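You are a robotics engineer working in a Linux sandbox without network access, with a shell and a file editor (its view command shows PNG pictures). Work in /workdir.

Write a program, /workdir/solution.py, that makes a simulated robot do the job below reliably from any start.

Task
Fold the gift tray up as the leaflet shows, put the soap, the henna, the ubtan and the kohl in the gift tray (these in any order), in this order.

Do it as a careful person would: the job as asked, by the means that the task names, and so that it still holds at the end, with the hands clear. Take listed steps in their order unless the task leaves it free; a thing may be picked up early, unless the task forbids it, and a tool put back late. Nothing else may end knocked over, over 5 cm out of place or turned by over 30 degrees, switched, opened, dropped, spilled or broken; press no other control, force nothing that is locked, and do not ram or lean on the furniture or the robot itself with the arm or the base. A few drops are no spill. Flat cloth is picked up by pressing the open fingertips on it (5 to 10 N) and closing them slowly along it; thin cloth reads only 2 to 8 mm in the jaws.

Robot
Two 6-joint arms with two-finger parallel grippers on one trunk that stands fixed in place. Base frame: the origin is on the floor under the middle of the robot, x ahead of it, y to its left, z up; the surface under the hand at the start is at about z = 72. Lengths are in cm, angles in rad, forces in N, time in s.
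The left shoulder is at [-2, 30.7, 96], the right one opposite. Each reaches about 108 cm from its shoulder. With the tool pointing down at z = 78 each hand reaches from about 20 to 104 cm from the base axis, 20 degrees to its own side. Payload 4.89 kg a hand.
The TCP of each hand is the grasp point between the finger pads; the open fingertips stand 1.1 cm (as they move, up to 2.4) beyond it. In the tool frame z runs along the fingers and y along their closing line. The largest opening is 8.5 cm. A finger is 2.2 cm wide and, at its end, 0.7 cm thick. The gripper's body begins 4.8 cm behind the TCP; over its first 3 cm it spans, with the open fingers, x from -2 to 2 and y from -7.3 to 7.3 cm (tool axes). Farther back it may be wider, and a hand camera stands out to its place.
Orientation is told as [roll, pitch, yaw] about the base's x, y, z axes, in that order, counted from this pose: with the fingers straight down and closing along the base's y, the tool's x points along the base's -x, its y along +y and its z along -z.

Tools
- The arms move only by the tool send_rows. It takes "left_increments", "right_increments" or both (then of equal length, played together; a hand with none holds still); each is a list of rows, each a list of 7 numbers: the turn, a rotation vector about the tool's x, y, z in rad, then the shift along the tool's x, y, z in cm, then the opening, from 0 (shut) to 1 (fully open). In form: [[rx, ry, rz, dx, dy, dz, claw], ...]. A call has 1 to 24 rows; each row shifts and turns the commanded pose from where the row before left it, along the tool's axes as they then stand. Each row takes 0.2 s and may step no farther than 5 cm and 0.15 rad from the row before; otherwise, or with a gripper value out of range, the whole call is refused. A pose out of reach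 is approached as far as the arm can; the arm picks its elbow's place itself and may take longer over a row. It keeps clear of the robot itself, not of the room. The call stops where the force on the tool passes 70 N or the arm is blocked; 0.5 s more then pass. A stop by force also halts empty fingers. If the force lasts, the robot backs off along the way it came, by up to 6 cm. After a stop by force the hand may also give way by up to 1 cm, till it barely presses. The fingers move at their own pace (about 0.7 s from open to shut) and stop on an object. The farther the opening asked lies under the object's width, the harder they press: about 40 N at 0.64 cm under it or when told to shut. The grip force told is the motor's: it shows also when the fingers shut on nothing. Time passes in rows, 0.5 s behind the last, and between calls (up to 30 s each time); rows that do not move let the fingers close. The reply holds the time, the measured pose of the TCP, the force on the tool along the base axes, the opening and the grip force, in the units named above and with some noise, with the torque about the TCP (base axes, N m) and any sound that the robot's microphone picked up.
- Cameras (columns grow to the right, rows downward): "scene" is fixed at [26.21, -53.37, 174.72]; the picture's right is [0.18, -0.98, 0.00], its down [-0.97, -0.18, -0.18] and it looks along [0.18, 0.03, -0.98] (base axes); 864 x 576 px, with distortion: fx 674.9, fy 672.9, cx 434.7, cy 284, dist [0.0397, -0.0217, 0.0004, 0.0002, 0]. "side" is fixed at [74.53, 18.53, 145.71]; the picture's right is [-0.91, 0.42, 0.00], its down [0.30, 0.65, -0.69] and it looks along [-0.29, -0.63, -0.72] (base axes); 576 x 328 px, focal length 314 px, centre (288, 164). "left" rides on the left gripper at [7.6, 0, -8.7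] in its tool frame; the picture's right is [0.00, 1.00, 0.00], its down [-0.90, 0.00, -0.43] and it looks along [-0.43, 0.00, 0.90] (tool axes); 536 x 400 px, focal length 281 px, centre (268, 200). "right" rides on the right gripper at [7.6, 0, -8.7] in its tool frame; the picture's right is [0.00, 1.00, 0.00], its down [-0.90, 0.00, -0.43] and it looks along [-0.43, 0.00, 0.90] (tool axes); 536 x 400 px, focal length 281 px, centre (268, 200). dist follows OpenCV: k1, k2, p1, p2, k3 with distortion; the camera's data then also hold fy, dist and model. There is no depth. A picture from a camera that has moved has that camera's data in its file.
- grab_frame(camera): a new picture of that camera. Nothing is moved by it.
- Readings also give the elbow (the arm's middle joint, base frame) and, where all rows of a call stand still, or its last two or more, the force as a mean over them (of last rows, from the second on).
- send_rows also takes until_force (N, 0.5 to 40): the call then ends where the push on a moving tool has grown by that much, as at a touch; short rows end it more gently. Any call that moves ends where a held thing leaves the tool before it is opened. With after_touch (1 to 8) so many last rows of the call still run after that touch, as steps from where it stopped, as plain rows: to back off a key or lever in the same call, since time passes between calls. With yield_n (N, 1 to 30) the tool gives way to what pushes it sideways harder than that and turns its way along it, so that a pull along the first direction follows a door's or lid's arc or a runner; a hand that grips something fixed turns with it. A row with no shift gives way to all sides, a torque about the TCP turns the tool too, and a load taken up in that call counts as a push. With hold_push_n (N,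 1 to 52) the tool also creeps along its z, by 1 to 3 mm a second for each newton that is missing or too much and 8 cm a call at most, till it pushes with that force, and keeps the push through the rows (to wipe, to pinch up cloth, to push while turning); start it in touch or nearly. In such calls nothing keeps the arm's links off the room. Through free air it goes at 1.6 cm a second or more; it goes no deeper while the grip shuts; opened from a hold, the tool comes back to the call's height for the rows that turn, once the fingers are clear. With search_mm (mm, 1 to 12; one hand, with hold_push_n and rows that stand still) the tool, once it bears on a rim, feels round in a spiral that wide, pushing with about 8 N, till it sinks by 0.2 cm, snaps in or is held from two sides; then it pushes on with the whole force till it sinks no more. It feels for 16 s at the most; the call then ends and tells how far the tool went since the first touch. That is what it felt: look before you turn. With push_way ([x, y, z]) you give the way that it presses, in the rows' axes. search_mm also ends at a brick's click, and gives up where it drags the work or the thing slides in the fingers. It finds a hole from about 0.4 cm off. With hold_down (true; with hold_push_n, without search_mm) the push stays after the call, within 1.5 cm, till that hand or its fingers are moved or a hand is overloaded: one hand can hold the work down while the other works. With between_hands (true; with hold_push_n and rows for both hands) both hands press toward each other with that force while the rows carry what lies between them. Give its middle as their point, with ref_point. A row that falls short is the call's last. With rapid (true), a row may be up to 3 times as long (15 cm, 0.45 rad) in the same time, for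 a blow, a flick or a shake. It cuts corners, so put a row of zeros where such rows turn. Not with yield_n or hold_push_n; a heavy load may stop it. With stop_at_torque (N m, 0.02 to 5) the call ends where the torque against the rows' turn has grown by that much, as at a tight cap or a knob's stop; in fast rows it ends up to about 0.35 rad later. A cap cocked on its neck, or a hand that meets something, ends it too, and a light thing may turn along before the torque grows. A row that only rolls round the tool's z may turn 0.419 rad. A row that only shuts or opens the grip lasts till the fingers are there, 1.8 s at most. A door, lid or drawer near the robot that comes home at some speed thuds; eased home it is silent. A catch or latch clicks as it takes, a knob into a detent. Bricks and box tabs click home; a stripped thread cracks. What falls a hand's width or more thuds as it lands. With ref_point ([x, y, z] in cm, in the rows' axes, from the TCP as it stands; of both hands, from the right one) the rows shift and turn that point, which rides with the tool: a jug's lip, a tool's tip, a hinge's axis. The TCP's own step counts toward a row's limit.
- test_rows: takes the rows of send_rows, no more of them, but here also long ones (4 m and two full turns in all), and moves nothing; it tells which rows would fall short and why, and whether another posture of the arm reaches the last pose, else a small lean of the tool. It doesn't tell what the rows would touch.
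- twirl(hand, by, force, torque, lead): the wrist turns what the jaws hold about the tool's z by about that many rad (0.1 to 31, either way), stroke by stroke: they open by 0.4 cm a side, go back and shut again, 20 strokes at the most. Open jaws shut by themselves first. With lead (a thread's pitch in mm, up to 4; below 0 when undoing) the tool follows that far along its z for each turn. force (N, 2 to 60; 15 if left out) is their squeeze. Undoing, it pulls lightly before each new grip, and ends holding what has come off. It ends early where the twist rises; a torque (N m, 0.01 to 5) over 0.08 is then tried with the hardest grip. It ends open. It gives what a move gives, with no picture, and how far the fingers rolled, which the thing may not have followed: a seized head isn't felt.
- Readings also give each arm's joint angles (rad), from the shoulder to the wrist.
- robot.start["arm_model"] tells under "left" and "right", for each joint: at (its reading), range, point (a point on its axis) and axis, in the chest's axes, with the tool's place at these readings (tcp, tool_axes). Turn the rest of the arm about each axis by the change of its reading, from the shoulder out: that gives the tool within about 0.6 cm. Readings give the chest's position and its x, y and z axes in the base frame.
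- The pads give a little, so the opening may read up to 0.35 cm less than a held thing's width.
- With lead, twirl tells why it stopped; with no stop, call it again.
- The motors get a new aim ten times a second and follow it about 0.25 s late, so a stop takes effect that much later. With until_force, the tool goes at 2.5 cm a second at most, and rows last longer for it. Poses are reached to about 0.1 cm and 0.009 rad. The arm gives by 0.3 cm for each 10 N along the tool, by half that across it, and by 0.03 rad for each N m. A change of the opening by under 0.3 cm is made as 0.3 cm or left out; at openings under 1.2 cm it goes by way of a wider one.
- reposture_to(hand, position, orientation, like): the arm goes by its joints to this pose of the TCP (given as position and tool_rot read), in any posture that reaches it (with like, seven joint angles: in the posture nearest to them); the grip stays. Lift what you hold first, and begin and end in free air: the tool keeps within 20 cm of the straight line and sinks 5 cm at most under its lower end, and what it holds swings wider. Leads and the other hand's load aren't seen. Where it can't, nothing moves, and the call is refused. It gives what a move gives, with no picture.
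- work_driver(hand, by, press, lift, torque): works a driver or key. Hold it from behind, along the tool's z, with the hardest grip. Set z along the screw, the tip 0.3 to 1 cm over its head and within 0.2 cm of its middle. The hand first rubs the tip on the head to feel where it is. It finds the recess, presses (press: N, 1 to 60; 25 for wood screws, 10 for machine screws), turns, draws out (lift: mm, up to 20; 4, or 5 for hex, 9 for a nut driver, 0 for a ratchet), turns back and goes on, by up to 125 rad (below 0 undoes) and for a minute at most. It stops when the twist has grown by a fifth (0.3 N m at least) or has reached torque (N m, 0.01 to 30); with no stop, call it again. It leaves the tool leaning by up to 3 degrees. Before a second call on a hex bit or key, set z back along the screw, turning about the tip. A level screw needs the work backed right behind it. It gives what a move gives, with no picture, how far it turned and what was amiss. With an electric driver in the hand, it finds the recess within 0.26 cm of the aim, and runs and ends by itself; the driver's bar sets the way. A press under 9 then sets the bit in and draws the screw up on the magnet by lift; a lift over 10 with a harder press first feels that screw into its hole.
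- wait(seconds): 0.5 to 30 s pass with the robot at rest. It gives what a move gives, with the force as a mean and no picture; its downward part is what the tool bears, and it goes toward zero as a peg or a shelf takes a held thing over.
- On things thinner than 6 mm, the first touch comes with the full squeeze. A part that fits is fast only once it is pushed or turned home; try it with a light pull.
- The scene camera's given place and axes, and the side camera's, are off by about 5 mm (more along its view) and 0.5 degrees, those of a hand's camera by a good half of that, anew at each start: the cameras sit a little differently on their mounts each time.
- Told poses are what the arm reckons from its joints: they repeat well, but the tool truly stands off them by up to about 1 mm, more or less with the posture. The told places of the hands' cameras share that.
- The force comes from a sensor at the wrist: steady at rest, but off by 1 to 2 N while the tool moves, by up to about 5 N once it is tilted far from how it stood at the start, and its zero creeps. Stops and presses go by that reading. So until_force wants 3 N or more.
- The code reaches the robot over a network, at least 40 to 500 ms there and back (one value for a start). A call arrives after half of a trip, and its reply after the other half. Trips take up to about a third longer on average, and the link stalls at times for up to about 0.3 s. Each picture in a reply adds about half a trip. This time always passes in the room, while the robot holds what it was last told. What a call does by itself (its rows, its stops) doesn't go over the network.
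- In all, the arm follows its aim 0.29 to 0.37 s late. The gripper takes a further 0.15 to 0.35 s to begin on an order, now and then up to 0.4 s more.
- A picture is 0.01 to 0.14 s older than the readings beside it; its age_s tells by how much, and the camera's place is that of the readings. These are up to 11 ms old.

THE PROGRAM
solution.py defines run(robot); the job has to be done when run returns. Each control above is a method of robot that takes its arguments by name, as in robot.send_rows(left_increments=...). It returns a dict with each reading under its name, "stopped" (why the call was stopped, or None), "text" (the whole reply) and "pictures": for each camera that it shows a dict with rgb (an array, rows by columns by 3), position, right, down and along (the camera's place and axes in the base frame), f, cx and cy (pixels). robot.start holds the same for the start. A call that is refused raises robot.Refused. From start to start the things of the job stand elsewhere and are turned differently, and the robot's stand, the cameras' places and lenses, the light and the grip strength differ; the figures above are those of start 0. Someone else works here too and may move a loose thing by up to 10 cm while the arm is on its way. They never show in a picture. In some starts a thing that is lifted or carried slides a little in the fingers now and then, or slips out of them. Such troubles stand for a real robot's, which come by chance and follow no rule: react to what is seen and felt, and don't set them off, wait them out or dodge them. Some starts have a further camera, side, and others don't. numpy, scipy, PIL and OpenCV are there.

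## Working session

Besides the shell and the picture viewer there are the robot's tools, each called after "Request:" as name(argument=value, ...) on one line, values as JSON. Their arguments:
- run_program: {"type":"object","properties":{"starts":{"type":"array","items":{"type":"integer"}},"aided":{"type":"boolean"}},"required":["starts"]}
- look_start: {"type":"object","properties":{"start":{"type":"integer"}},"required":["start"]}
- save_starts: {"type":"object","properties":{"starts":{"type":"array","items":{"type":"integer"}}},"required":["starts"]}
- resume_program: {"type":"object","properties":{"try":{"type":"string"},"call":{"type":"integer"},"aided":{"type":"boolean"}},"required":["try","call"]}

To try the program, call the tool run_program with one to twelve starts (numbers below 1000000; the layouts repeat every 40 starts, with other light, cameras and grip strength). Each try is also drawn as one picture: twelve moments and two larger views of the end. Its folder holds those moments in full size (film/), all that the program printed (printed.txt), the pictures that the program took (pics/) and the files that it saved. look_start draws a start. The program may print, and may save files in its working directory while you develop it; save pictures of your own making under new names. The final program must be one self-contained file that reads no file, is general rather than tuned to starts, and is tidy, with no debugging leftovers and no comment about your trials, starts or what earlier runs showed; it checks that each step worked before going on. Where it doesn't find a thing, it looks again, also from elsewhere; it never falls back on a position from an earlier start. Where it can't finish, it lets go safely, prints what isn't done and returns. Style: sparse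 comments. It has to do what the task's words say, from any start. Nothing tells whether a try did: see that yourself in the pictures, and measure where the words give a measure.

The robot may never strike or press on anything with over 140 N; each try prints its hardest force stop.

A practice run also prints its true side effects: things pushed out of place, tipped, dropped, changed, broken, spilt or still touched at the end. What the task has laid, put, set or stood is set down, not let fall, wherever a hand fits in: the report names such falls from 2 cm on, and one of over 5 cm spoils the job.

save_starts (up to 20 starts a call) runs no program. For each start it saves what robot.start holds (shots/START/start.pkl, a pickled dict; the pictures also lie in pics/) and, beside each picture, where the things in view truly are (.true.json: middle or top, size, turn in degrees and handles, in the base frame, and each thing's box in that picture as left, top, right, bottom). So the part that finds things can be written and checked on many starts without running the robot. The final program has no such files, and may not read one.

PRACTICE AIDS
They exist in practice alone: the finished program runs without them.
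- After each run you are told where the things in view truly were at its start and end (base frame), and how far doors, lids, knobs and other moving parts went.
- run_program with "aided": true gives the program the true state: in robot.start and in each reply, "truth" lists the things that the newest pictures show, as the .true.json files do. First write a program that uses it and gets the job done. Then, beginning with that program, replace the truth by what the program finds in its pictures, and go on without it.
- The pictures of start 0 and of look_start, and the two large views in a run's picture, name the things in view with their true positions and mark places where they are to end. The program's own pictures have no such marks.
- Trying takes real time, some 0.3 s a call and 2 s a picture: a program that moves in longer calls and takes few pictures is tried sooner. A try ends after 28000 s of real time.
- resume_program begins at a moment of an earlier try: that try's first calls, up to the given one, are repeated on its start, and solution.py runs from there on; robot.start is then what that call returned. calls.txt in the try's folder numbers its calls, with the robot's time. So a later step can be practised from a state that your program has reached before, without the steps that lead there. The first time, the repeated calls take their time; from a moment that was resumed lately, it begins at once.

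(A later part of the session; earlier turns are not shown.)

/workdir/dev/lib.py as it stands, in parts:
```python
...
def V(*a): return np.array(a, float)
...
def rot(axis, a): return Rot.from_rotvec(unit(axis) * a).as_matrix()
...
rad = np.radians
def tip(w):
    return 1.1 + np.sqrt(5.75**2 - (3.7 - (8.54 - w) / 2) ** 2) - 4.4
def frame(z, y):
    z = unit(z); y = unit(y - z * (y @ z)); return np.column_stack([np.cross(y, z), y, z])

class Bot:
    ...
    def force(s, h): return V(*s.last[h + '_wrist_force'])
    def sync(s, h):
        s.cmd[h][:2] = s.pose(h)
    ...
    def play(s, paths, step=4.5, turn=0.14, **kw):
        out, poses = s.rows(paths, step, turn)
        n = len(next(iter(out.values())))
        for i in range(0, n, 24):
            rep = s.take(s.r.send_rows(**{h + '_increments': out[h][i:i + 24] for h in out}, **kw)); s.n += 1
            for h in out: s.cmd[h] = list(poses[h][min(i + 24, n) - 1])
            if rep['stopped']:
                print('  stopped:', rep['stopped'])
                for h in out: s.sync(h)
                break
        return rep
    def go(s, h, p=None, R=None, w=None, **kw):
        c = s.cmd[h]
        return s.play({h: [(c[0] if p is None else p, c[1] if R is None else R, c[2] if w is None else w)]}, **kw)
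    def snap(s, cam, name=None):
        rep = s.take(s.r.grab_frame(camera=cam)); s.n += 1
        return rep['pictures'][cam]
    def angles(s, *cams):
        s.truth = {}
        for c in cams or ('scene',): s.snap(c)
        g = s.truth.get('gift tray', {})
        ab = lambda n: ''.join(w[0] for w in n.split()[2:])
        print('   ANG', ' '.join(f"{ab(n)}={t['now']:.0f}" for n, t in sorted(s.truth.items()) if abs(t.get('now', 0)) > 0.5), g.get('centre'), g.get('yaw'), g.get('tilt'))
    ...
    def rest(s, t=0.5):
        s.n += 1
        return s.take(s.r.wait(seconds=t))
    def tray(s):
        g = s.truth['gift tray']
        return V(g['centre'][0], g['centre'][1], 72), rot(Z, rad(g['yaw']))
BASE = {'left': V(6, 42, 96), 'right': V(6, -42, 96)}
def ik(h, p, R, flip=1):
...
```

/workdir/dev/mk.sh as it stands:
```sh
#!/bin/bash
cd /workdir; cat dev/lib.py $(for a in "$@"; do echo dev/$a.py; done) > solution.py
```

```bash
cd /workdir
python3 - <<'E'
s=open('/workdir/dev/lib.py').read()
s=s.replace("""        return V(g['centre'][0], g['centre'][1], 72), rot(Z, rad(g['yaw']))
""","""        A, B = [V(0, 0)], [V(*g['centre'][:2])]
        for n, q in (('front wall', (0, -6.65)), ('back wall', (0, 6.65)), ('left outer wall', (-10.83, 0)), ('right outer wall', (10.83, 0))):
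            if 'gift tray ' + n in s.truth: A.append(V(*q)); B.append(V(*s.truth['gift tray ' + n]['pivot'][:2]))
        A, B = np.array(A), np.array(B); a, c = A - A.mean(0), B - B.mean(0); y0 = rad(g['yaw'])
        y = np.arctan2((a[:, 0] * c[:, 1] - a[:, 1] * c[:, 0]).sum() + 35 * np.sin(y0), (a * c).sum() + 35 * np.cos(y0))
        T = rot(Z, y); o = B.mean(0) - T[:2, :2] @ A.mean(0)
        return V(*o, 72), T
    def ang(s, name, *cams):
        for c in cams:
            s.truth.pop('gift tray ' + name, None); s.snap(c)
            if 'gift tray ' + name in s.truth: return s.truth['gift tray ' + name]['now']
""")
s=s.replace("print('  stopped:', rep['stopped'])","print('  ', rep['stopped'][:70])")
open('/workdir/dev/lib.py','w').write(s)
E
cat > dev/e7.py <<'E'
def run(robot):
    b = Bot(robot)
    h = 'right'
    for zi, phi0, sq, phis in [(-0.6, -2, 0.7, [0, 1.5, 3, 4.5, 6, 8, 10, 13, 16, 20])]:
        o, T = b.tray(); u = -T[:, 1]
        ysign = 1 if np.cross(u, -Z)[0] < 0 else -1
        def pose(yi, zi, w, phi):
            e = u * np.cos(phi) + Z * np.sin(phi); z = u * np.sin(phi) - Z * np.cos(phi)
            zi = zi + max(0, 0.4 * np.sin(phi))
            return (o + u * yi + Z * zi + e * w / 2 - z * tip(w), frame(z, e * ysign), w)
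        def log(tag):
            b.rest(); F = b.force(h); p, R = b.pose(h); w = b.last[h + '_opening']; g = b.last[h + '_finger_force']; M = V(*b.last[h + '_torque']) @ np.cross(u, Z)
            e = R[:, 1] * ysign
            to = p + e * w / 2 + R[:, 2] * tip(w) - o; ti = to - e * w
            an = b.ang('front wall', 'right'); d = (b.tray()[0] - o) @ u
            print(f'{tag} ang {an} shift {d:.2f} out {to@u:.2f},{to[2]:.2f} in {ti@u:.2f},{ti[2]:.2f} Fu {F@u:.1f} Fz {F[2]:.1f} M {M:.2f} w {w} g {g}')
            return an
        yi = 5.0
        b.play({h: [pose(yi, 8, 8.4, 0), pose(yi, 1.0, 8.4, rad(phi0))]})
        b.play({h: [pose(yi, zi, 8.4, rad(phi0))]}, step=0.3); log('press')
        w = 12.98 - yi - sq
        b.play({h: [pose(yi, zi, w, rad(phi0))]}, step=0.1); log('squeeze')
        for phi in phis:
            b.play({h: [pose(yi, zi, w, rad(phi))]}, step=0.3, turn=0.02)
            if log(phi) < phi - 4: break
E
dev/mk.sh e7
```

```text
(no output)
```

Request:
run_program(starts=[13], aided=true)

```text
start 13: the program ran to its end; ended at 36 s after 31 calls; force stops 0; side effects: gift tray is still touched; picture: runs/011_start13/film.png
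truly, at the start (base frame, cm): gift tray middle [59.5, -19.4, 72.1], turned -51.0 degrees; soap middle [32.0, 5.9, 73.3], turned -109.0 degrees; gift tray inside top [59.8, -19.1, 72.3], turned -51.0 degrees; henna middle [69.1, -45.8, 73.1], turned -159.0 degrees; ubtan middle [53.8, 25.0, 73.5], turned -159.0 degrees; kohl middle [91.5, -38.4, 73.1], turned 4.0 degrees; gift tray left back ear middle [58.7, -2.8, 72.1], turned to 0.0 degrees (shut 90.0, open 0.0); gift tray left wall top middle [48.6, -5.7, 72.1], turned to 0.0 degrees (shut 90.0, open 0.0); gift tray left inner wall middle [46.5, -3.0, 72.1], turned to 0.0 degrees (shut 90.0, open 0.0); gift tray left outer wall middle [50.8, -8.4, 72.1], turned to 0.0 degrees (shut 90.0, open 0.0); gift tray back wall middle [67.2, -13.3, 72.1], turned to 0.0 degrees (shut 90.0, open 0.0); leaflet middle [86.2, -11.5, 85.3], turned -57.0 degrees; gift tray right front ear middle [60.3, -36.0, 72.1], turned to 0.0 degrees (shut 90.0, open 0.0); gift tray right wall top middle [70.4, -33.1, 72.1], turned to 0.0 degrees (shut 90.0, open 0.0); gift tray right inner wall middle [72.5, -35.7, 72.1], turned to 0.0 degrees (shut 90.0, open 0.0); gift tray right outer wall middle [68.2, -30.3, 72.1], turned to 0.0 degrees (shut 90.0, open 0.0)
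truly, at the end (base frame, cm): gift tray middle [59.7, -19.3, 72.1], turned -51.0 degrees; soap middle [32.0, 5.9, 73.3], turned -109.0 degrees; gift tray inside top [60.0, -19.1, 72.3], turned -51.0 degrees; henna middle [69.1, -45.8, 73.1], turned -159.0 degrees; ubtan middle [53.8, 25.0, 73.5], turned -159.0 degrees; kohl middle [91.5, -38.4, 73.1], turned 4.0 degrees; gift tray front wall middle [52.0, -25.4, 72.2], turned to 0.0 degrees (shut 90.0, open 0.0); gift tray right front ear middle [60.5, -35.9, 72.2], turned to 0.0 degrees (shut 90.0, open 0.0); gift tray left front ear middle [43.7, -14.8, 72.2], turned to 0.0 degrees (shut 90.0, open 0.0); gift tray right outer wall middle [68.4, -30.3, 72.2], turned to 0.0 degrees (shut 90.0, open 0.0); gift tray left outer wall middle [50.9, -8.4, 72.2], turned to 0.0 degrees (shut 90.0, open 0.0); gift tray back wall middle [67.3, -13.2, 72.2], turned to 0.0 degrees (shut 90.0, open 0.0); gift tray right wall top middle [70.5, -33.0, 72.2], turned to 0.0 degrees (shut 90.0, open 0.0); gift tray left wall top middle [48.8, -5.6, 72.2], turned to -0.0 degrees (shut 90.0, open 0.0); gift tray right back ear middle [75.6, -23.8, 72.2], turned to 0.0 degrees (shut 90.0, open 0.0); gift tray right inner wall middle [72.7, -35.7, 72.2], turned to -0.0 degrees (shut 90.0, open 0.0)
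truly, parts that move: gift tray left back ear turns from 90 (shut) to 0 (open) degrees: 0 at the start, 0 to 0 on the way, 0 at the end; gift tray left wall top turns from 90 (shut) to 0 (open) degrees: 0 at the start, 0 to 0 on the way, -0 at the end; gift tray left inner wall turns from 90 (shut) to 0 (open) degrees: 0 at the start, 0 to 0 on the way, -0 at the end; gift tray left outer wall turns from 90 (shut) to 0 (open) degrees: 0 at the start, 0 to 0 on the way, 0 at the end; gift tray back wall turns from 90 (shut) to 0 (open) degrees: 0 at the start, 0 to 0 on the way, 0 at the end; gift tray right front ear turns from 90 (shut) to 0 (open) degrees: 0 at the start, 0 to 0 on the way, 0 at the end; gift tray right wall top turns from 90 (shut) to 0 (open) degrees: 0 at the start, 0 to 0 on the way, 0 at the end; gift tray right inner wall turns from 90 (shut) to 0 (open) degrees: 0 at the start, 0 to 0 on the way, -0 at the end
press ang 0.0 shift -0.00 out 13.48,-0.00 in 4.93,0.25 Fu 4.6 Fz 23.8 M 0.36 w 8.55 g 1.5
squeeze ang 0.0 shift -0.56 out 12.34,0.03 in 4.81,0.25 Fu 4.5 Fz 21.5 M 0.48 w 7.53 g 10.6
0 ang 0.3 shift -0.56 out 12.31,0.06 in 4.75,0.20 Fu 3.7 Fz 15.5 M -0.59 w 7.56 g 11.8
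1.5 ang 1.4 shift -0.57 out 12.31,0.15 in 4.75,0.18 Fu 4.4 Fz 16.0 M -0.57 w 7.56 g 12.9
3 ang 3.4 shift -0.57 out 12.32,0.39 in 4.76,0.19 Fu 3.4 Fz 15.4 M -0.61 w 7.56 g 12.7
4.5 ang 5.0 shift -0.57 out 12.29,0.57 in 4.71,0.17 Fu 3.7 Fz 15.8 M -0.66 w 7.59 g 13.3
6 ang 6.9 shift -0.57 out 12.28,0.79 in 4.71,0.19 Fu 4.4 Fz 15.2 M -0.66 w 7.59 g 13.4
8 ang 9.2 shift -0.57 out 12.23,1.01 in 4.69,0.16 Fu 3.8 Fz 14.7 M -0.65 w 7.59 g 13.1
10 ang 11.4 shift -0.57 out 12.19,1.27 in 4.68,0.16 Fu 4.3 Fz 14.8 M -0.69 w 7.59 g 13.8
   stopped in row 3 (right hand): the held thing left the tool; the comma
13 ang 0.0 shift -0.17 out 11.96,1.38 in 4.78,-0.19 Fu 0.1 Fz 1.9 M 0.05 w 7.35 g 0.4
```

```bash
cd /workdir
cat > dev/f1.py <<'E'
class Fold:
    def __init__(s, b):
        s.b = b; s.update()
    def update(s):
        o, T = s.b.tray()
        s.flip = T[1, 0] > 0
        if s.flip: T = T @ rot(Z, np.pi)
        s.o, s.T = o, T
    def pose(s, h, x, y, z, lean=0, w=0, roll=0):
        side = 1 if h == 'right' else -1
        R = s.T @ rot(X, rad(roll)) @ rot(Y, side * rad(lean)) @ frame(-Z, -side * Y)
        return (s.o + s.T @ V(x, y, z) - R[:, 2] * tip(w), R, w)
    def at(s, h):
        p, R = s.b.pose(h)
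        return s.T.T @ (p + R[:, 2] * tip(s.b.last[h + '_opening']) - s.o)
    def log(s, h, tag, *cams):
        g = 'left' if h == 'right' else 'right'
        print(f'[{s.b.n}]', tag, 'tip', s.at(h), 'err', s.T.T @ (s.b.pose(h)[0] - s.b.cmd[h][0]), 'F', (s.T.T @ s.b.force(h)).round(1), 'w', s.b.last[h + '_opening'], '| other', s.at(g).round(1), (s.T.T @ s.b.force(g)).round(1))
        if cams: s.b.angles(*cams)
    def hold(s, h, x, y=0, lean=25, d=0.9):
        b = s.b
        b.play({h: [s.pose(h, x, y, 12, lean), s.pose(h, x, y, 1.6, lean)]}); b.sync(h)
        b.play({h: [s.pose(h, x, y, -0.5, lean)]}, step=0.3, until_force=4)
        b.go(h, b.cmd[h][0] - Z * d, step=0.4); s.log(h, 'hold')
    def wall(s, h, sy, x=1.0):
        b = s.b; x *= 1 if h == 'right' else -1
        P = lambda y, z, x=x: s.pose(h, x, sy * y, z)
        b.play({h: [P(14.8, 12), P(14.8, 0.8)]}); b.sync(h)
        b.play({h: [P(14.8, -0.6)]}, step=0.2, until_force=3); s.log(h, 'table')
        z0 = s.at(h)[2]
        b.play({h: [P(12.5, z0)]}, step=0.2, until_force=5); s.log(h, 'edge')
        y0 = sy * s.at(h)[1] - 6.33
        r = 6.33 - 0.3
        arc = lambda t, r=r: P(y0 + r * np.cos(rad(t)) + 0.15 * np.sin(rad(t)), z0 + r * np.sin(rad(t)) + 0.15 * (1 - np.cos(rad(t))))
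        t0 = 0
        for t in (0, 10, 25, 45, 65, 85):
            b.play({h: [arc(a) for a in np.linspace(t0, t, 4)]}); t0 = t; s.log(h, t, h)
E
cat > dev/e8.py <<'E'
def run(robot):
    b = Bot(robot); f = Fold(b)
    b.play({'left': [f.pose('left', -15, 0, 22)], 'right': [f.pose('right', 15, 0, 22)]}); b.sync('left'); b.sync('right')
    f.hold('left', -2.5)
    f.wall('right', -1)
E
dev/mk.sh f1 e8
```

```text
(no output)
```

Request:
run_program(starts=[13], aided=true)

```text
start 13: the program ran to its end; ended at 29 s after 19 calls; force stops 0; side effects: gift tray is still touched; picture: runs/012_start13/film.png
truly, at the start (base frame, cm): gift tray middle [59.5, -19.4, 72.1], turned -51.0 degrees; soap middle [32.0, 5.9, 73.3], turned -109.0 degrees; gift tray inside top [59.8, -19.1, 72.3], turned -51.0 degrees; henna middle [69.1, -45.8, 73.1], turned -159.0 degrees; ubtan middle [53.8, 25.0, 73.5], turned -159.0 degrees; kohl middle [91.5, -38.4, 73.1], turned 4.0 degrees; gift tray left back ear middle [58.7, -2.8, 72.1], turned to 0.0 degrees (shut 90.0, open 0.0); gift tray left wall top middle [48.6, -5.7, 72.1], turned to 0.0 degrees (shut 90.0, open 0.0); gift tray left inner wall middle [46.5, -3.0, 72.1], turned to 0.0 degrees (shut 90.0, open 0.0); gift tray left outer wall middle [50.8, -8.4, 72.1], turned to 0.0 degrees (shut 90.0, open 0.0); gift tray back wall middle [67.2, -13.3, 72.1], turned to 0.0 degrees (shut 90.0, open 0.0); leaflet middle [86.2, -11.5, 85.3], turned -57.0 degrees; gift tray right front ear middle [60.3, -36.0, 72.1], turned to 0.0 degrees (shut 90.0, open 0.0); gift tray right wall top middle [70.4, -33.1, 72.1], turned to 0.0 degrees (shut 90.0, open 0.0); gift tray right inner wall middle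 [72.5, -35.7, 72.1], turned to 0.0 degrees (shut 90.0, open 0.0); gift tray right outer wall middle [68.2, -30.3, 72.1], turned to 0.0 degrees (shut 90.0, open 0.0)
truly, at the end (base frame, cm): gift tray middle [59.5, -19.4, 72.1], turned -51.0 degrees; soap middle [32.0, 5.9, 73.3], turned -109.0 degrees; gift tray inside top [59.9, -19.2, 72.3], turned -51.0 degrees; henna middle [69.1, -45.8, 73.1], turned -159.0 degrees; ubtan middle [53.8, 25.0, 73.5], turned -159.0 degrees; kohl middle [91.5, -38.4, 73.1], turned 4.0 degrees; gift tray front wall middle [51.9, -25.5, 72.1], turned to -0.0 degrees (shut 90.0, open 0.0); gift tray left outer wall middle [50.8, -8.5, 72.2], turned to 0.0 degrees (shut 90.0, open 0.0); gift tray back wall middle [67.2, -13.3, 72.1], turned to -0.0 degrees (shut 90.0, open 0.0); gift tray left front ear middle [43.6, -14.9, 72.2], turned to 0.0 degrees (shut 90.0, open 0.0); gift tray left back ear middle [58.7, -2.8, 72.2], turned to 0.0 degrees (shut 90.0, open 0.0); gift tray left wall top middle [48.6, -5.7, 72.2], turned to -0.0 degrees (shut 90.0, open 0.0); gift tray right front ear middle [60.4, -36.0, 72.2], turned to 0.0 degrees (shut 90.0, open 0.0); gift tray right outer wall middle [68.3, -30.4, 72.2], turned to 0.0 degrees (shut 90.0, open 0.0); gift tray left inner wall middle [46.5, -3.0, 72.2], turned to -0.0 degrees (shut 90.0, open 0.0); gift tray right back ear middle [75.5, -23.9, 72.2], turned to 0.0 degrees (shut 90.0, open 0.0)
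truly, parts that move: gift tray left back ear turns from 90 (shut) to 0 (open) degrees: 0 at the start, 0 to 0 on the way, 0 at the end; gift tray left wall top turns from 90 (shut) to 0 (open) degrees: 0 at the start, 0 to 0 on the way, -0 at the end; gift tray left inner wall turns from 90 (shut) to 0 (open) degrees: 0 at the start, 0 to 0 on the way, -0 at the end; gift tray left outer wall turns from 90 (shut) to 0 (open) degrees: 0 at the start, 0 to 0 on the way, 0 at the end; gift tray back wall turns from 90 (shut) to 0 (open) degrees: 0 at the start, 0 to 0 on the way, -0 at the end; gift tray right front ear turns from 90 (shut) to 0 (open) degrees: 0 at the start, 0 to 0 on the way, 0 at the end; gift tray right wall top turns from 90 (shut) to 0 (open) degrees: 0 at the start, 0 to 0 on the way, 0 at the end; gift tray right inner wall turns from 90 (shut) to 0 (open) degrees: 0 at the start, 0 to 0 on the way, 0 at the end
   stopped in row 6 (left hand): the force on the tool changed by as much
[4] hold tip [-2.51 -0.05  0.63] err [-0.01 -0.01  0.85] F [-3.6 -0.6 18.2] w 0.0 | other [15.  -0.  22.1] [-0.   0.1 -0.2]
   stopped in row 7 (right hand): the force on the tool changed by as muc
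[6] table tip [  1.01 -14.79  -0.  ] err [0. 0. 0.] F [0.4 0.5 0.3] w 0.0 | other [-2.5 -0.   0.7] [0.7 0.1 1.6]
   stopped in row 7 (right hand): the force on the tool changed by as muc
[7] edge tip [  1.03 -13.82   0.02] err [0. 0. 0.] F [ 0.1  0.2 -0.4] w 0.0 | other [-2.5 -0.   0.7] [ 0.6 -0.2  0.8]
[8] 0 tip [  1.   -13.56   0.01] err [-0.   -0.03  0.01] F [-0.3 -1.7  3.4] w 0.0 | other [-2.5 -0.1  0.7] [ 0.6 -0.2  0.5]
   ANG  [59.5, -19.4, 72.1] -51.0 0
[10] 10 tip [  1.03 -13.45   0.96] err [ 0.03  0.01 -0.09] F [-0.2  0.2 -0.9] w 0.0 | other [-2.5 -0.   0.7] [ 0.2 -0.3  0.6]
   ANG  [59.5, -19.4, 72.1] -51.0 0
[12] 25 tip [  1.04 -13.07   2.47] err [ 0.04 -0.05 -0.09] F [-0.2  0.3 -0.4] w 0.0 | other [-2.5 -0.   0.7] [ 0.7 -0.2  0.6]
   ANG  [59.5, -19.4, 72.1] -51.0 0
[14] 45 tip [  1.02 -11.84   4.24] err [ 0.02  0.02 -0.07] F [ 0.2 -0.  -0.3] w 0.0 | other [-2.5 -0.1  0.7] [0.7 0.4 0.5]
   ANG  [59.5, -19.4, 72.1] -51.0 0
[16] 65 tip [  1.06 -10.24   5.48] err [ 0.06 -0.06 -0.07] F [ 0.  -0.1 -0.2] w 0.0 | other [-2.5 -0.1  0.7] [ 0.7 -0.1  0.8]
   ANG  [59.5, -19.4, 72.1] -51.0 0
[18] 85 tip [ 1.03 -8.22  6.11] err [ 0.03 -0.05 -0.03] F [ 0.1  0.1 -0.6] w 0.0 | other [-2.5 -0.1  0.7] [ 0.8 -0.3  0.7]
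   ANG  [59.5, -19.4, 72.1] -51.0 0
```

```bash
cd /workdir
python3 - <<'E'
s=open('/workdir/dev/f1.py').read()
i=s.index("    def hold(")
s=s[:i]+'''    def hold(s, h, x, y=0, lean=25, n=25):
        b = s.b
        b.play({h: [s.pose(h, x, y, 12, lean), s.pose(h, x, y, 1.2, lean)]}); b.sync(h)
        b.play({h: [b.cmd[h]] * 6}, hold_push_n=n, hold_down=True, push_way=(b.cmd[h][1].T @ -Z).tolist()); b.sync(h)
        s.log(h, 'hold')
    def pad(s, h, q, out, back, w=8.5):
        """pose that puts the tip of the pad facing -out at q, leaning back by `back` degrees"""
        side = 1 if h == 'right' else -1
        e = out * np.cos(rad(back)) - Z * np.sin(rad(back)); z = -Z * np.cos(rad(back)) - out * np.sin(rad(back))
        R = frame(z, e)
        if R[:, 0] @ V(side, -0.5, 0) < 0: R = frame(z, -e)
        return (s.o + s.T @ (q - e * w / 2 - z * tip(w)), s.T @ R, w)
    def wall(s, h, sy, x=1.0):
        b = s.b; x *= 1 if h == 'right' else -1
        P = lambda y, z, back=3.5: s.pad(h, V(x, sy * y, z), sy * Y, back)
        b.play({h: [P(14., 12), P(14., 0.8)]}); b.sync(h)
        b.play({h: [P(14., -0.6)]}, step=0.2, until_force=3); s.log(h, 'table')
        z0 = b.cmd[h][0][2] - P(14, 0)[0][2]
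        b.play({h: [P(12., z0)]}, step=0.2, until_force=5); s.log(h, 'edge')
        y0 = 6.65 + sy * (s.T.T @ (b.cmd[h][0] - P(12.98, z0)[0]))[1]; print('z0 y0', z0, y0)
        r = 6.33 - 0.45
        arc = lambda t, r=r: P(y0 + r * np.cos(rad(t)) + 0.15 * np.sin(rad(t)), z0 + r * np.sin(rad(t)) + 0.15 * (1 - np.cos(rad(t))))
        t0 = 0
        for t in (0, 10, 25, 45, 65, 85):
            b.play({h: [arc(a) for a in np.linspace(t0, t, 4)]}); t0 = t; s.log(h, t, h)
'''
open('/workdir/dev/f1.py','w').write(s)
E
dev/mk.sh f1 e8
```

```text
(no output)
```

Request:
run_program(starts=[13], aided=true)

```text
start 13: the program ran to its end; ended at 27 s after 18 calls; force stops 0; side effects: gift tray is still touched; picture: runs/013_start13/film.png
truly, at the start (base frame, cm): gift tray middle [59.5, -19.4, 72.1], turned -51.0 degrees; soap middle [32.0, 5.9, 73.3], turned -109.0 degrees; gift tray inside top [59.8, -19.1, 72.3], turned -51.0 degrees; henna middle [69.1, -45.8, 73.1], turned -159.0 degrees; ubtan middle [53.8, 25.0, 73.5], turned -159.0 degrees; kohl middle [91.5, -38.4, 73.1], turned 4.0 degrees; gift tray left back ear middle [58.7, -2.8, 72.1], turned to 0.0 degrees (shut 90.0, open 0.0); gift tray left wall top middle [48.6, -5.7, 72.1], turned to 0.0 degrees (shut 90.0, open 0.0); gift tray left inner wall middle [46.5, -3.0, 72.1], turned to 0.0 degrees (shut 90.0, open 0.0); gift tray left outer wall middle [50.8, -8.4, 72.1], turned to 0.0 degrees (shut 90.0, open 0.0); gift tray back wall middle [67.2, -13.3, 72.1], turned to 0.0 degrees (shut 90.0, open 0.0); leaflet middle [86.2, -11.5, 85.3], turned -57.0 degrees; gift tray right front ear middle [60.3, -36.0, 72.1], turned to 0.0 degrees (shut 90.0, open 0.0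); gift tray right wall top middle [70.4, -33.1, 72.1], turned to 0.0 degrees (shut 90.0, open 0.0); gift tray right inner wall middle [72.5, -35.7, 72.1], turned to 0.0 degrees (shut 90.0, open 0.0); gift tray right outer wall middle [68.2, -30.3, 72.1], turned to 0.0 degrees (shut 90.0, open 0.0)
truly, at the end (base frame, cm): gift tray middle [59.5, -19.4, 72.1], turned -51.0 degrees; soap middle [32.0, 5.9, 73.3], turned -109.0 degrees; gift tray inside top [59.9, -19.2, 72.3], turned -51.0 degrees; henna middle [69.1, -45.8, 73.1], turned -159.0 degrees; ubtan middle [53.8, 25.0, 73.5], turned -159.0 degrees; kohl middle [91.5, -38.4, 73.1], turned 4.0 degrees; gift tray front wall middle [51.9, -25.5, 72.1], turned to 0.0 degrees (shut 90.0, open 0.0); gift tray left outer wall middle [50.8, -8.5, 72.2], turned to 0.0 degrees (shut 90.0, open 0.0); gift tray back wall middle [67.2, -13.3, 72.1], turned to 0.0 degrees (shut 90.0, open 0.0); gift tray left front ear middle [43.6, -14.9, 72.2], turned to 0.0 degrees (shut 90.0, open 0.0); gift tray left back ear middle [58.7, -2.8, 72.2], turned to 0.0 degrees (shut 90.0, open 0.0); gift tray left wall top middle [48.6, -5.7, 72.2], turned to -0.0 degrees (shut 90.0, open 0.0); gift tray right front ear middle [60.4, -36.0, 72.2], turned to 0.0 degrees (shut 90.0, open 0.0); gift tray right outer wall middle [68.3, -30.4, 72.2], turned to 0.0 degrees (shut 90.0, open 0.0); gift tray left inner wall middle [46.5, -3.0, 72.2], turned to -0.0 degrees (shut 90.0, open 0.0); gift tray right wall top middle [70.4, -33.1, 72.2], turned to -0.0 degrees (shut 90.0, open 0.0)
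truly, parts that move: gift tray left back ear turns from 90 (shut) to 0 (open) degrees: 0 at the start, 0 to 0 on the way, 0 at the end; gift tray left wall top turns from 90 (shut) to 0 (open) degrees: 0 at the start, 0 to 0 on the way, -0 at the end; gift tray left inner wall turns from 90 (shut) to 0 (open) degrees: 0 at the start, 0 to 0 on the way, -0 at the end; gift tray left outer wall turns from 90 (shut) to 0 (open) degrees: 0 at the start, 0 to 0 on the way, 0 at the end; gift tray back wall turns from 90 (shut) to 0 (open) degrees: 0 at the start, 0 to 0 on the way, 0 at the end; gift tray right front ear turns from 90 (shut) to 0 (open) degrees: 0 at the start, 0 to 0 on the way, 0 at the end; gift tray right wall top turns from 90 (shut) to 0 (open) degrees: 0 at the start, 0 to 0 on the way, -0 at the end; gift tray right inner wall turns from 90 (shut) to 0 (open) degrees: 0 at the start, 0 to 0 on the way, 0 at the end
[3] hold tip [-2.53 -0.07  0.62] err [0. 0. 0.] F [-5.  -1.3 24.7] w 0.0 | other [14.9 -0.  22.1] [ 0.1  0.2 -0.5]
   stopped in row 7 (right hand): the force on the tool changed by as muc
[5] table tip [ 0.95 -9.77  0.25] err [0. 0. 0.] F [0.2 0.2 0. ] w 8.52 | other [-2.5 -0.1  0.6] [-4.4 -0.8 24.8]
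   stopped in row 3 (right hand): the force on the tool changed by as muc
[6] edge tip [ 0.94 -9.67  0.29] err [0. 0. 0.] F [0.2 0.5 0. ] w 8.52 | other [-2.5 -0.1  0.6] [-4.6 -1.1 23.9]
z0 y0 -0.015526431031119614 7.5784952252347715
[7] 0 tip [ 1.06 -9.27  0.29] err [ 0.06 -0.05  0.04] F [-0.  -0.5  1.7] w 8.52 | other [-2.5 -0.1  0.6] [-4.5 -1.1 24.8]
   ANG  [59.5, -19.4, 72.1] -51.0 0
[9] 10 tip [ 1.09 -9.17  1.24] err [ 0.09 -0.02 -0.03] F [0.1 0.  0. ] w 8.52 | other [-2.5 -0.1  0.6] [-4.4 -1.  24.7]
   ANG  [59.5, -19.4, 72.1] -51.0 0
[11] 25 tip [ 1.04 -8.72  2.71] err [ 0.04  0.01 -0.04] F [ 0.  -0.1 -0.4] w 8.52 | other [-2.5 -0.1  0.6] [-4.2 -1.  24.5]
   ANG  [59.5, -19.4, 72.1] -51.0 0
[13] 45 tip [ 1.09 -7.62  4.46] err [ 0.09 -0.03  0.01] F [-0.3  0.1 -0.5] w 8.52 | other [-2.5 -0.1  0.6] [-4.1 -1.1 24.3]
   ANG  [59.5, -19.4, 72.1] -51.0 0
[15] 65 tip [ 1.04 -5.97  5.68] err [ 0.04 -0.02  0.01] F [ 0.   0.  -0.4] w 8.52 | other [-2.5 -0.1  0.6] [-4.1 -1.2 24.7]
   ANG  [59.5, -19.4, 72.1] -51.0 0
[17] 85 tip [ 1.   -4.04  6.22] err [-0.01 -0.05 -0.02] F [ 0.  -0.1 -0.4] w 8.52 | other [-2.5 -0.1  0.6] [-4.2 -1.4 24.7]
   ANG  [59.5, -19.4, 72.1] -51.0 0
```

```bash
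cd /workdir; python3 - <<'E'
s=open('/workdir/dev/f1.py').read()
s=s.replace("b.play({h: [P(12., z0)]}, step=0.2, until_force=5)","b.play({h: [P(14., z0 + 0.1), P(12., z0 + 0.1)]}, step=0.2, until_force=5)")
s=s.replace("        t0 = 0\n","        t0 = 0\n        b.play({h: [arc(0, 6.4)]}); s.log(h, 'down')\n")
open('/workdir/dev/f1.py','w').write(s)
E
dev/mk.sh f1 e8
```

```text
(no output)
```

Request:
run_program(starts=[13], aided=true)

```text
start 13: the program ran to its end; ended at 30 s after 19 calls; force stops 0; side effects: gift tray is still touched; picture: runs/014_start13/film.png
truly, at the start (base frame, cm): gift tray middle [59.5, -19.4, 72.1], turned -51.0 degrees; soap middle [32.0, 5.9, 73.3], turned -109.0 degrees; gift tray inside top [59.8, -19.1, 72.3], turned -51.0 degrees; henna middle [69.1, -45.8, 73.1], turned -159.0 degrees; ubtan middle [53.8, 25.0, 73.5], turned -159.0 degrees; kohl middle [91.5, -38.4, 73.1], turned 4.0 degrees; gift tray left back ear middle [58.7, -2.8, 72.1], turned to 0.0 degrees (shut 90.0, open 0.0); gift tray left wall top middle [48.6, -5.7, 72.1], turned to 0.0 degrees (shut 90.0, open 0.0); gift tray left inner wall middle [46.5, -3.0, 72.1], turned to 0.0 degrees (shut 90.0, open 0.0); gift tray left outer wall middle [50.8, -8.4, 72.1], turned to 0.0 degrees (shut 90.0, open 0.0); gift tray back wall middle [67.2, -13.3, 72.1], turned to 0.0 degrees (shut 90.0, open 0.0); leaflet middle [86.2, -11.5, 85.3], turned -57.0 degrees; gift tray right front ear middle [60.3, -36.0, 72.1], turned to 0.0 degrees (shut 90.0, open 0.0); gift tray right wall top middle [70.4, -33.1, 72.1], turned to 0.0 degrees (shut 90.0, open 0.0); gift tray right inner wall middle [72.5, -35.7, 72.1], turned to 0.0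 degrees (shut 90.0, open 0.0); gift tray right outer wall middle [68.2, -30.3, 72.1], turned to 0.0 degrees (shut 90.0, open 0.0)
truly, at the end (base frame, cm): gift tray middle [59.5, -19.4, 72.1], turned -51.0 degrees; soap middle [32.0, 5.9, 73.3], turned -109.0 degrees; gift tray inside top [59.9, -19.2, 72.3], turned -51.0 degrees; henna middle [69.1, -45.8, 73.1], turned -159.0 degrees; ubtan middle [53.8, 25.0, 73.5], turned -159.0 degrees; kohl middle [91.5, -38.4, 73.1], turned 4.0 degrees; gift tray front wall middle [51.9, -25.5, 72.1], turned to -0.0 degrees (shut 90.0, open 0.0); gift tray left outer wall middle [50.8, -8.5, 72.2], turned to 0.0 degrees (shut 90.0, open 0.0); gift tray back wall middle [67.2, -13.3, 72.1], turned to 0.0 degrees (shut 90.0, open 0.0); gift tray left front ear middle [43.6, -14.9, 72.2], turned to 0.0 degrees (shut 90.0, open 0.0); gift tray left back ear middle [58.7, -2.8, 72.2], turned to 0.0 degrees (shut 90.0, open 0.0); gift tray left wall top middle [48.7, -5.7, 72.2], turned to -0.0 degrees (shut 90.0, open 0.0); gift tray right outer wall middle [68.3, -30.4, 72.2], turned to 0.0 degrees (shut 90.0, open 0.0); gift tray right front ear middle [60.4, -36.0, 72.2], turned to 0.0 degrees (shut 90.0, open 0.0); gift tray left inner wall middle [46.5, -3.0, 72.2], turned to -0.0 degrees (shut 90.0, open 0.0); gift tray right wall top middle [70.4, -33.1, 72.2], turned to -0.0 degrees (shut 90.0, open 0.0)
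truly, parts that move: gift tray left back ear turns from 90 (shut) to 0 (open) degrees: 0 at the start, 0 to 0 on the way, 0 at the end; gift tray left wall top turns from 90 (shut) to 0 (open) degrees: 0 at the start, 0 to 0 on the way, -0 at the end; gift tray left inner wall turns from 90 (shut) to 0 (open) degrees: 0 at the start, 0 to 0 on the way, -0 at the end; gift tray left outer wall turns from 90 (shut) to 0 (open) degrees: 0 at the start, 0 to 0 on the way, 0 at the end; gift tray back wall turns from 90 (shut) to 0 (open) degrees: 0 at the start, 0 to 0 on the way, 0 at the end; gift tray right front ear turns from 90 (shut) to 0 (open) degrees: 0 at the start, 0 to 0 on the way, 0 at the end; gift tray right wall top turns from 90 (shut) to 0 (open) degrees: 0 at the start, 0 to 0 on the way, -0 at the end; gift tray right inner wall turns from 90 (shut) to 0 (open) degrees: 0 at the start, 0 to 0 on the way, 0 at the end
[3] hold tip [-2.53 -0.07  0.62] err [0. 0. 0.] F [-4.9 -1.2 24.7] w 0.0 | other [14.9 -0.  22.1] [ 0.2  0.3 -0.5]
   stopped in row 7 (right hand): the force on the tool changed by as muc
[5] table tip [ 0.95 -9.79  0.27] err [0. 0. 0.] F [0.  0.2 0.1] w 8.52 | other [-2.5 -0.1  0.6] [-4.9 -0.8 24.3]
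   stopped in row 10 (right hand): the force on the tool changed by as mu
[6] edge tip [ 1.03 -8.56  0.5 ] err [0. 0. 0.] F [1.  0.5 2.3] w 8.55 | other [-2.5 -0.1  0.6] [-4.3 -1.1 24.5]
z0 y0 0.004473568968876407 6.472672894034939
[7] down tip [ 1.04 -8.71  0.39] err [ 0.04 -0.07  0.08] F [ 1.8 -1.7  6. ] w 8.61 | other [-2.5 -0.1  0.6] [-4.7 -1.  24.9]
[8] 0 tip [ 1.07 -8.31  0.48] err [ 0.07 -0.18  0.2 ] F [ 1.1 -6.4 10. ] w 8.55 | other [-2.5 -0.1  0.6] [-4.4 -0.9 24.4]
   ANG  [59.5, -19.4, 72.1] -51.0 0
[10] 10 tip [ 0.96 -8.04  1.16] err [-0.03  0.01 -0.13] F [-0.3  0.2 -0.6] w 8.52 | other [-2.5 -0.1  0.6] [-4.1 -1.1 24.4]
   ANG  [59.5, -19.4, 72.1] -51.0 0
[12] 25 tip [ 0.95 -7.67  2.67] err [-0.05 -0.05 -0.1 ] F [ 0.   0.2 -0.5] w 8.52 | other [-2.5 -0.1  0.6] [-4.1 -0.7 24. ]
   ANG  [59.5, -19.4, 72.1] -51.0 0
[14] 45 tip [ 0.97 -6.51  4.4 ] err [-0.03 -0.02 -0.07] F [ 0.3 -0.4 -0.7] w 8.52 | other [-2.5 -0.1  0.6] [-3.7 -0.8 24.5]
   ANG  [59.5, -19.4, 72.1] -51.0 0
[16] 65 tip [ 0.96 -4.94  5.57] err [-0.03 -0.09 -0.12] F [ 0.3 -0.3  0. ] w 8.52 | other [-2.5 -0.1  0.6] [-4.2 -1.  24.4]
   ANG  [59.5, -19.4, 72.1] -51.0 0
[18] 85 tip [ 0.98 -2.95  6.17] err [-0.01 -0.06 -0.09] F [ 0.3  0.  -0.1] w 8.52 | other [-2.5 -0.1  0.6] [-4.2 -1.1 24.6]
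   ANG  [59.5, -19.4, 72.1] -51.0 0
```

```bash
cd /workdir
python3 - <<'E'
s=open('/workdir/dev/f1.py').read()
i=s.index("    def wall(")
s=s[:i]+'''    def wall(s, h, sy, x=1.0):
        b = s.b; x *= 1 if h == 'right' else -1
        P = lambda y, z, back=2.8: s.pad(h, V(x, sy * y, z), sy * Y, back)
        b.play({h: [P(13.7, 12), P(13.7, 0.8)]}); b.sync(h)
        b.play({h: [P(13.7, -0.6)]}, step=0.2, until_force=3)
        z0 = b.cmd[h][0][2] - P(14, 0)[0][2] - 0.1
        y0 = 6.65
        r = 6.33 - 0.45
        arc = lambda t, r=r: P(y0 + r * np.cos(rad(t)) + 0.15 * np.sin(rad(t)), z0 + r * np.sin(rad(t)) + 0.15 * (1 - np.cos(rad(t))))
        b.play({h: [P(13.7, z0), arc(0)]}, step=0.2); s.log(h, 'in')
        t0 = 0
        for t in (3, 10, 25, 45, 65, 85):
            b.play({h: [arc(a) for a in np.linspace(t0, t, 4)]}); t0 = t; s.log(h, t, h)
'''
open('/workdir/dev/f1.py','w').write(s)
E
dev/mk.sh f1 e8
```

```text
(no output)
```

Request:
run_program(starts=[13], aided=true)

```text
start 13: the program ran to its end; ended at 28 s after 18 calls; force stops 0; side effects: gift tray is still touched; picture: runs/015_start13/film.png
truly, at the start (base frame, cm): gift tray middle [59.5, -19.4, 72.1], turned -51.0 degrees; soap middle [32.0, 5.9, 73.3], turned -109.0 degrees; gift tray inside top [59.8, -19.1, 72.3], turned -51.0 degrees; henna middle [69.1, -45.8, 73.1], turned -159.0 degrees; ubtan middle [53.8, 25.0, 73.5], turned -159.0 degrees; kohl middle [91.5, -38.4, 73.1], turned 4.0 degrees; gift tray left back ear middle [58.7, -2.8, 72.1], turned to 0.0 degrees (shut 90.0, open 0.0); gift tray left wall top middle [48.6, -5.7, 72.1], turned to 0.0 degrees (shut 90.0, open 0.0); gift tray left inner wall middle [46.5, -3.0, 72.1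], turned to 0.0 degrees (shut 90.0, open 0.0); gift tray left outer wall middle [50.8, -8.4, 72.1], turned to 0.0 degrees (shut 90.0, open 0.0); gift tray back wall middle [67.2, -13.3, 72.1], turned to 0.0 degrees (shut 90.0, open 0.0); leaflet middle [86.2, -11.5, 85.3], turned -57.0 degrees; gift tray right front ear middle [60.3, -36.0, 72.1], turned to 0.0 degrees (shut 90.0, open 0.0); gift tray right wall top middle [70.4, -33.1, 72.1], turned to 0.0 degrees (shut 90.0, open 0.0); gift tray right inner wall middle [72.5, -35.7, 72.1], turned to 0.0 degrees (shut 90.0, open 0.0); gift tray right outer wall middle [68.2, -30.3, 72.1], turned to 0.0 degrees (shut 90.0, open 0.0)
truly, at the end (base frame, cm): gift tray middle [59.7, -19.3, 72.1], turned -51.0 degrees; soap middle [32.0, 5.9, 73.3], turned -109.0 degrees; gift tray inside top [60.0, -19.1, 72.3], turned -51.0 degrees; henna middle [69.1, -45.8, 73.1], turned -159.0 degrees; ubtan middle [53.8, 25.0, 73.5], turned -159.0 degrees; kohl middle [91.5, -38.4, 73.1], turned 4.0 degrees; gift tray front wall middle [52.0, -25.5, 72.1], turned to 0.0 degrees (shut 90.0, open 0.0); gift tray left outer wall middle [50.9, -8.4, 72.2], turned to 0.0 degrees (shut 90.0, open 0.0); gift tray back wall middle [67.3, -13.2, 72.2], turned to 0.0 degrees (shut 90.0, open 0.0); gift tray left front ear middle [43.7, -14.9, 72.2], turned to 0.0 degrees (shut 90.0, open 0.0); gift tray left back ear middle [58.7, -2.8, 72.2], turned to 0.0 degrees (shut 90.0, open 0.0); gift tray left wall top middle [48.7, -5.7, 72.2], turned to -0.0 degrees (shut 90.0, open 0.0); gift tray right outer wall middle [68.4, -30.2, 72.2], turned to 0.0 degrees (shut 90.0, open 0.0); gift tray right front ear middle [60.6, -35.9, 72.2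], turned to 0.0 degrees (shut 90.0, open 0.0); gift tray left inner wall middle [46.5, -3.0, 72.2], turned to -0.0 degrees (shut 90.0, open 0.0); gift tray right wall top middle [70.6, -33.0, 72.2], turned to -0.0 degrees (shut 90.0, open 0.0)
truly, parts that move: gift tray left back ear turns from 90 (shut) to 0 (open) degrees: 0 at the start, 0 to 0 on the way, 0 at the end; gift tray left wall top turns from 90 (shut) to 0 (open) degrees: 0 at the start, 0 to 0 on the way, -0 at the end; gift tray left inner wall turns from 90 (shut) to 0 (open) degrees: 0 at the start, 0 to 0 on the way, -0 at the end; gift tray left outer wall turns from 90 (shut) to 0 (open) degrees: 0 at the start, 0 to 0 on the way, 0 at the end; gift tray back wall turns from 90 (shut) to 0 (open) degrees: 0 at the start, 0 to 0 on the way, 0 at the end; gift tray right front ear turns from 90 (shut) to 0 (open) degrees: 0 at the start, 0 to 0 on the way, 0 at the end; gift tray right wall top turns from 90 (shut) to 0 (open) degrees: 0 at the start, 0 to 0 on the way, -0 at the end; gift tray right inner wall turns from 90 (shut) to 0 (open) degrees: 0 at the start, 0 to 0 on the way, 0 at the end
[3] hold tip [-2.53 -0.07  0.62] err [0. 0. 0.] F [-4.9 -1.2 24.7] w 0.0 | other [14.9 -0.  22.1] [ 0.2  0.3 -0.5]
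   stopped in row 7 (right hand): the force on the tool changed by as muc
[6] in tip [ 1.05 -8.59  0.18] err [ 0.05 -0.29  0.07] F [ 1.  -9.3  3.9] w 8.55 | other [-2.5 -0.1  0.6] [-4.3 -0.6 24.5]
[7] 3 tip [ 1.07 -8.5   0.24] err [ 0.07 -0.21 -0.18] F [ 1.6 -8.9 -0.5] w 8.55 | other [-2.5 -0.   0.6] [-4.2  0.4 24.3]
   ANG  [59.6, -19.4, 72.1] -51.0 0
[9] 10 tip [ 1.08 -8.38  0.97] err [ 0.07 -0.16 -0.15] F [ 2.2 -5.2 -2.3] w 8.52 | other [-2.5  0.   0.6] [-4.4  0.9 24.6]
   ANG fw=7 [59.6, -19.3, 72.1] -51.0 0
[11] 25 tip [ 0.98 -7.7   2.6 ] err [-0.02  0.09  0.  ] F [-0.  -0.2 -0.4] w 8.52 | other [-2.5  0.   0.6] [-3.8  1.  24.4]
   ANG  [59.7, -19.3, 72.1] -51.0 0
[13] 45 tip [ 1.01 -6.62  4.29] err [ 0.01  0.04 -0.01] F [-0.1 -0.1 -0.7] w 8.52 | other [-2.5  0.   0.6] [-4.3  0.7 24.2]
   ANG  [59.7, -19.3, 72.1] -51.0 0
[15] 65 tip [ 0.99 -5.04  5.49] err [-0.01 -0.02 -0.03] F [ 0.2 -0.3 -0.6] w 8.52 | other [-2.5  0.   0.6] [-4.1  0.7 24.3]
   ANG  [59.7, -19.3, 72.1] -51.0 0
[17] 85 tip [ 0.94 -3.08  6.08] err [-0.06 -0.02 -0.01] F [ 0.3 -0.1  0. ] w 8.52 | other [-2.5  0.   0.6] [-4.7  0.5 24.6]
   ANG  [59.7, -19.3, 72.1] -51.0 0
```

```bash
cd /workdir; python3 - <<'E'
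s=open('/workdir/dev/f1.py').read()
s=s.replace("n=25","n=38")
s=s.replace("""        r = 6.33 - 0.45
        arc = lambda t, r=r: P(y0 + r * np.cos(rad(t)) + 0.15 * np.sin(rad(t)), z0 + r * np.sin(rad(t)) + 0.15 * (1 - np.cos(rad(t))))
""","""        def arc(t):
            r = 6.33 - np.interp(t, [0, 12, 30, 60, 90], [0.55, 0.8, 0.9, 1.0, 1.5])
            return P(y0 + r * np.cos(rad(t)) + 0.15 * np.sin(rad(t)), z0 + r * np.sin(rad(t)) + 0.15 * (1 - np.cos(rad(t))))
""").replace("(3, 10, 25, 45, 65, 85)","(5, 12, 20, 30, 45, 65, 85)")
open('/workdir/dev/f1.py','w').write(s)
E
dev/mk.sh f1 e8
```

```text
(no output)
```

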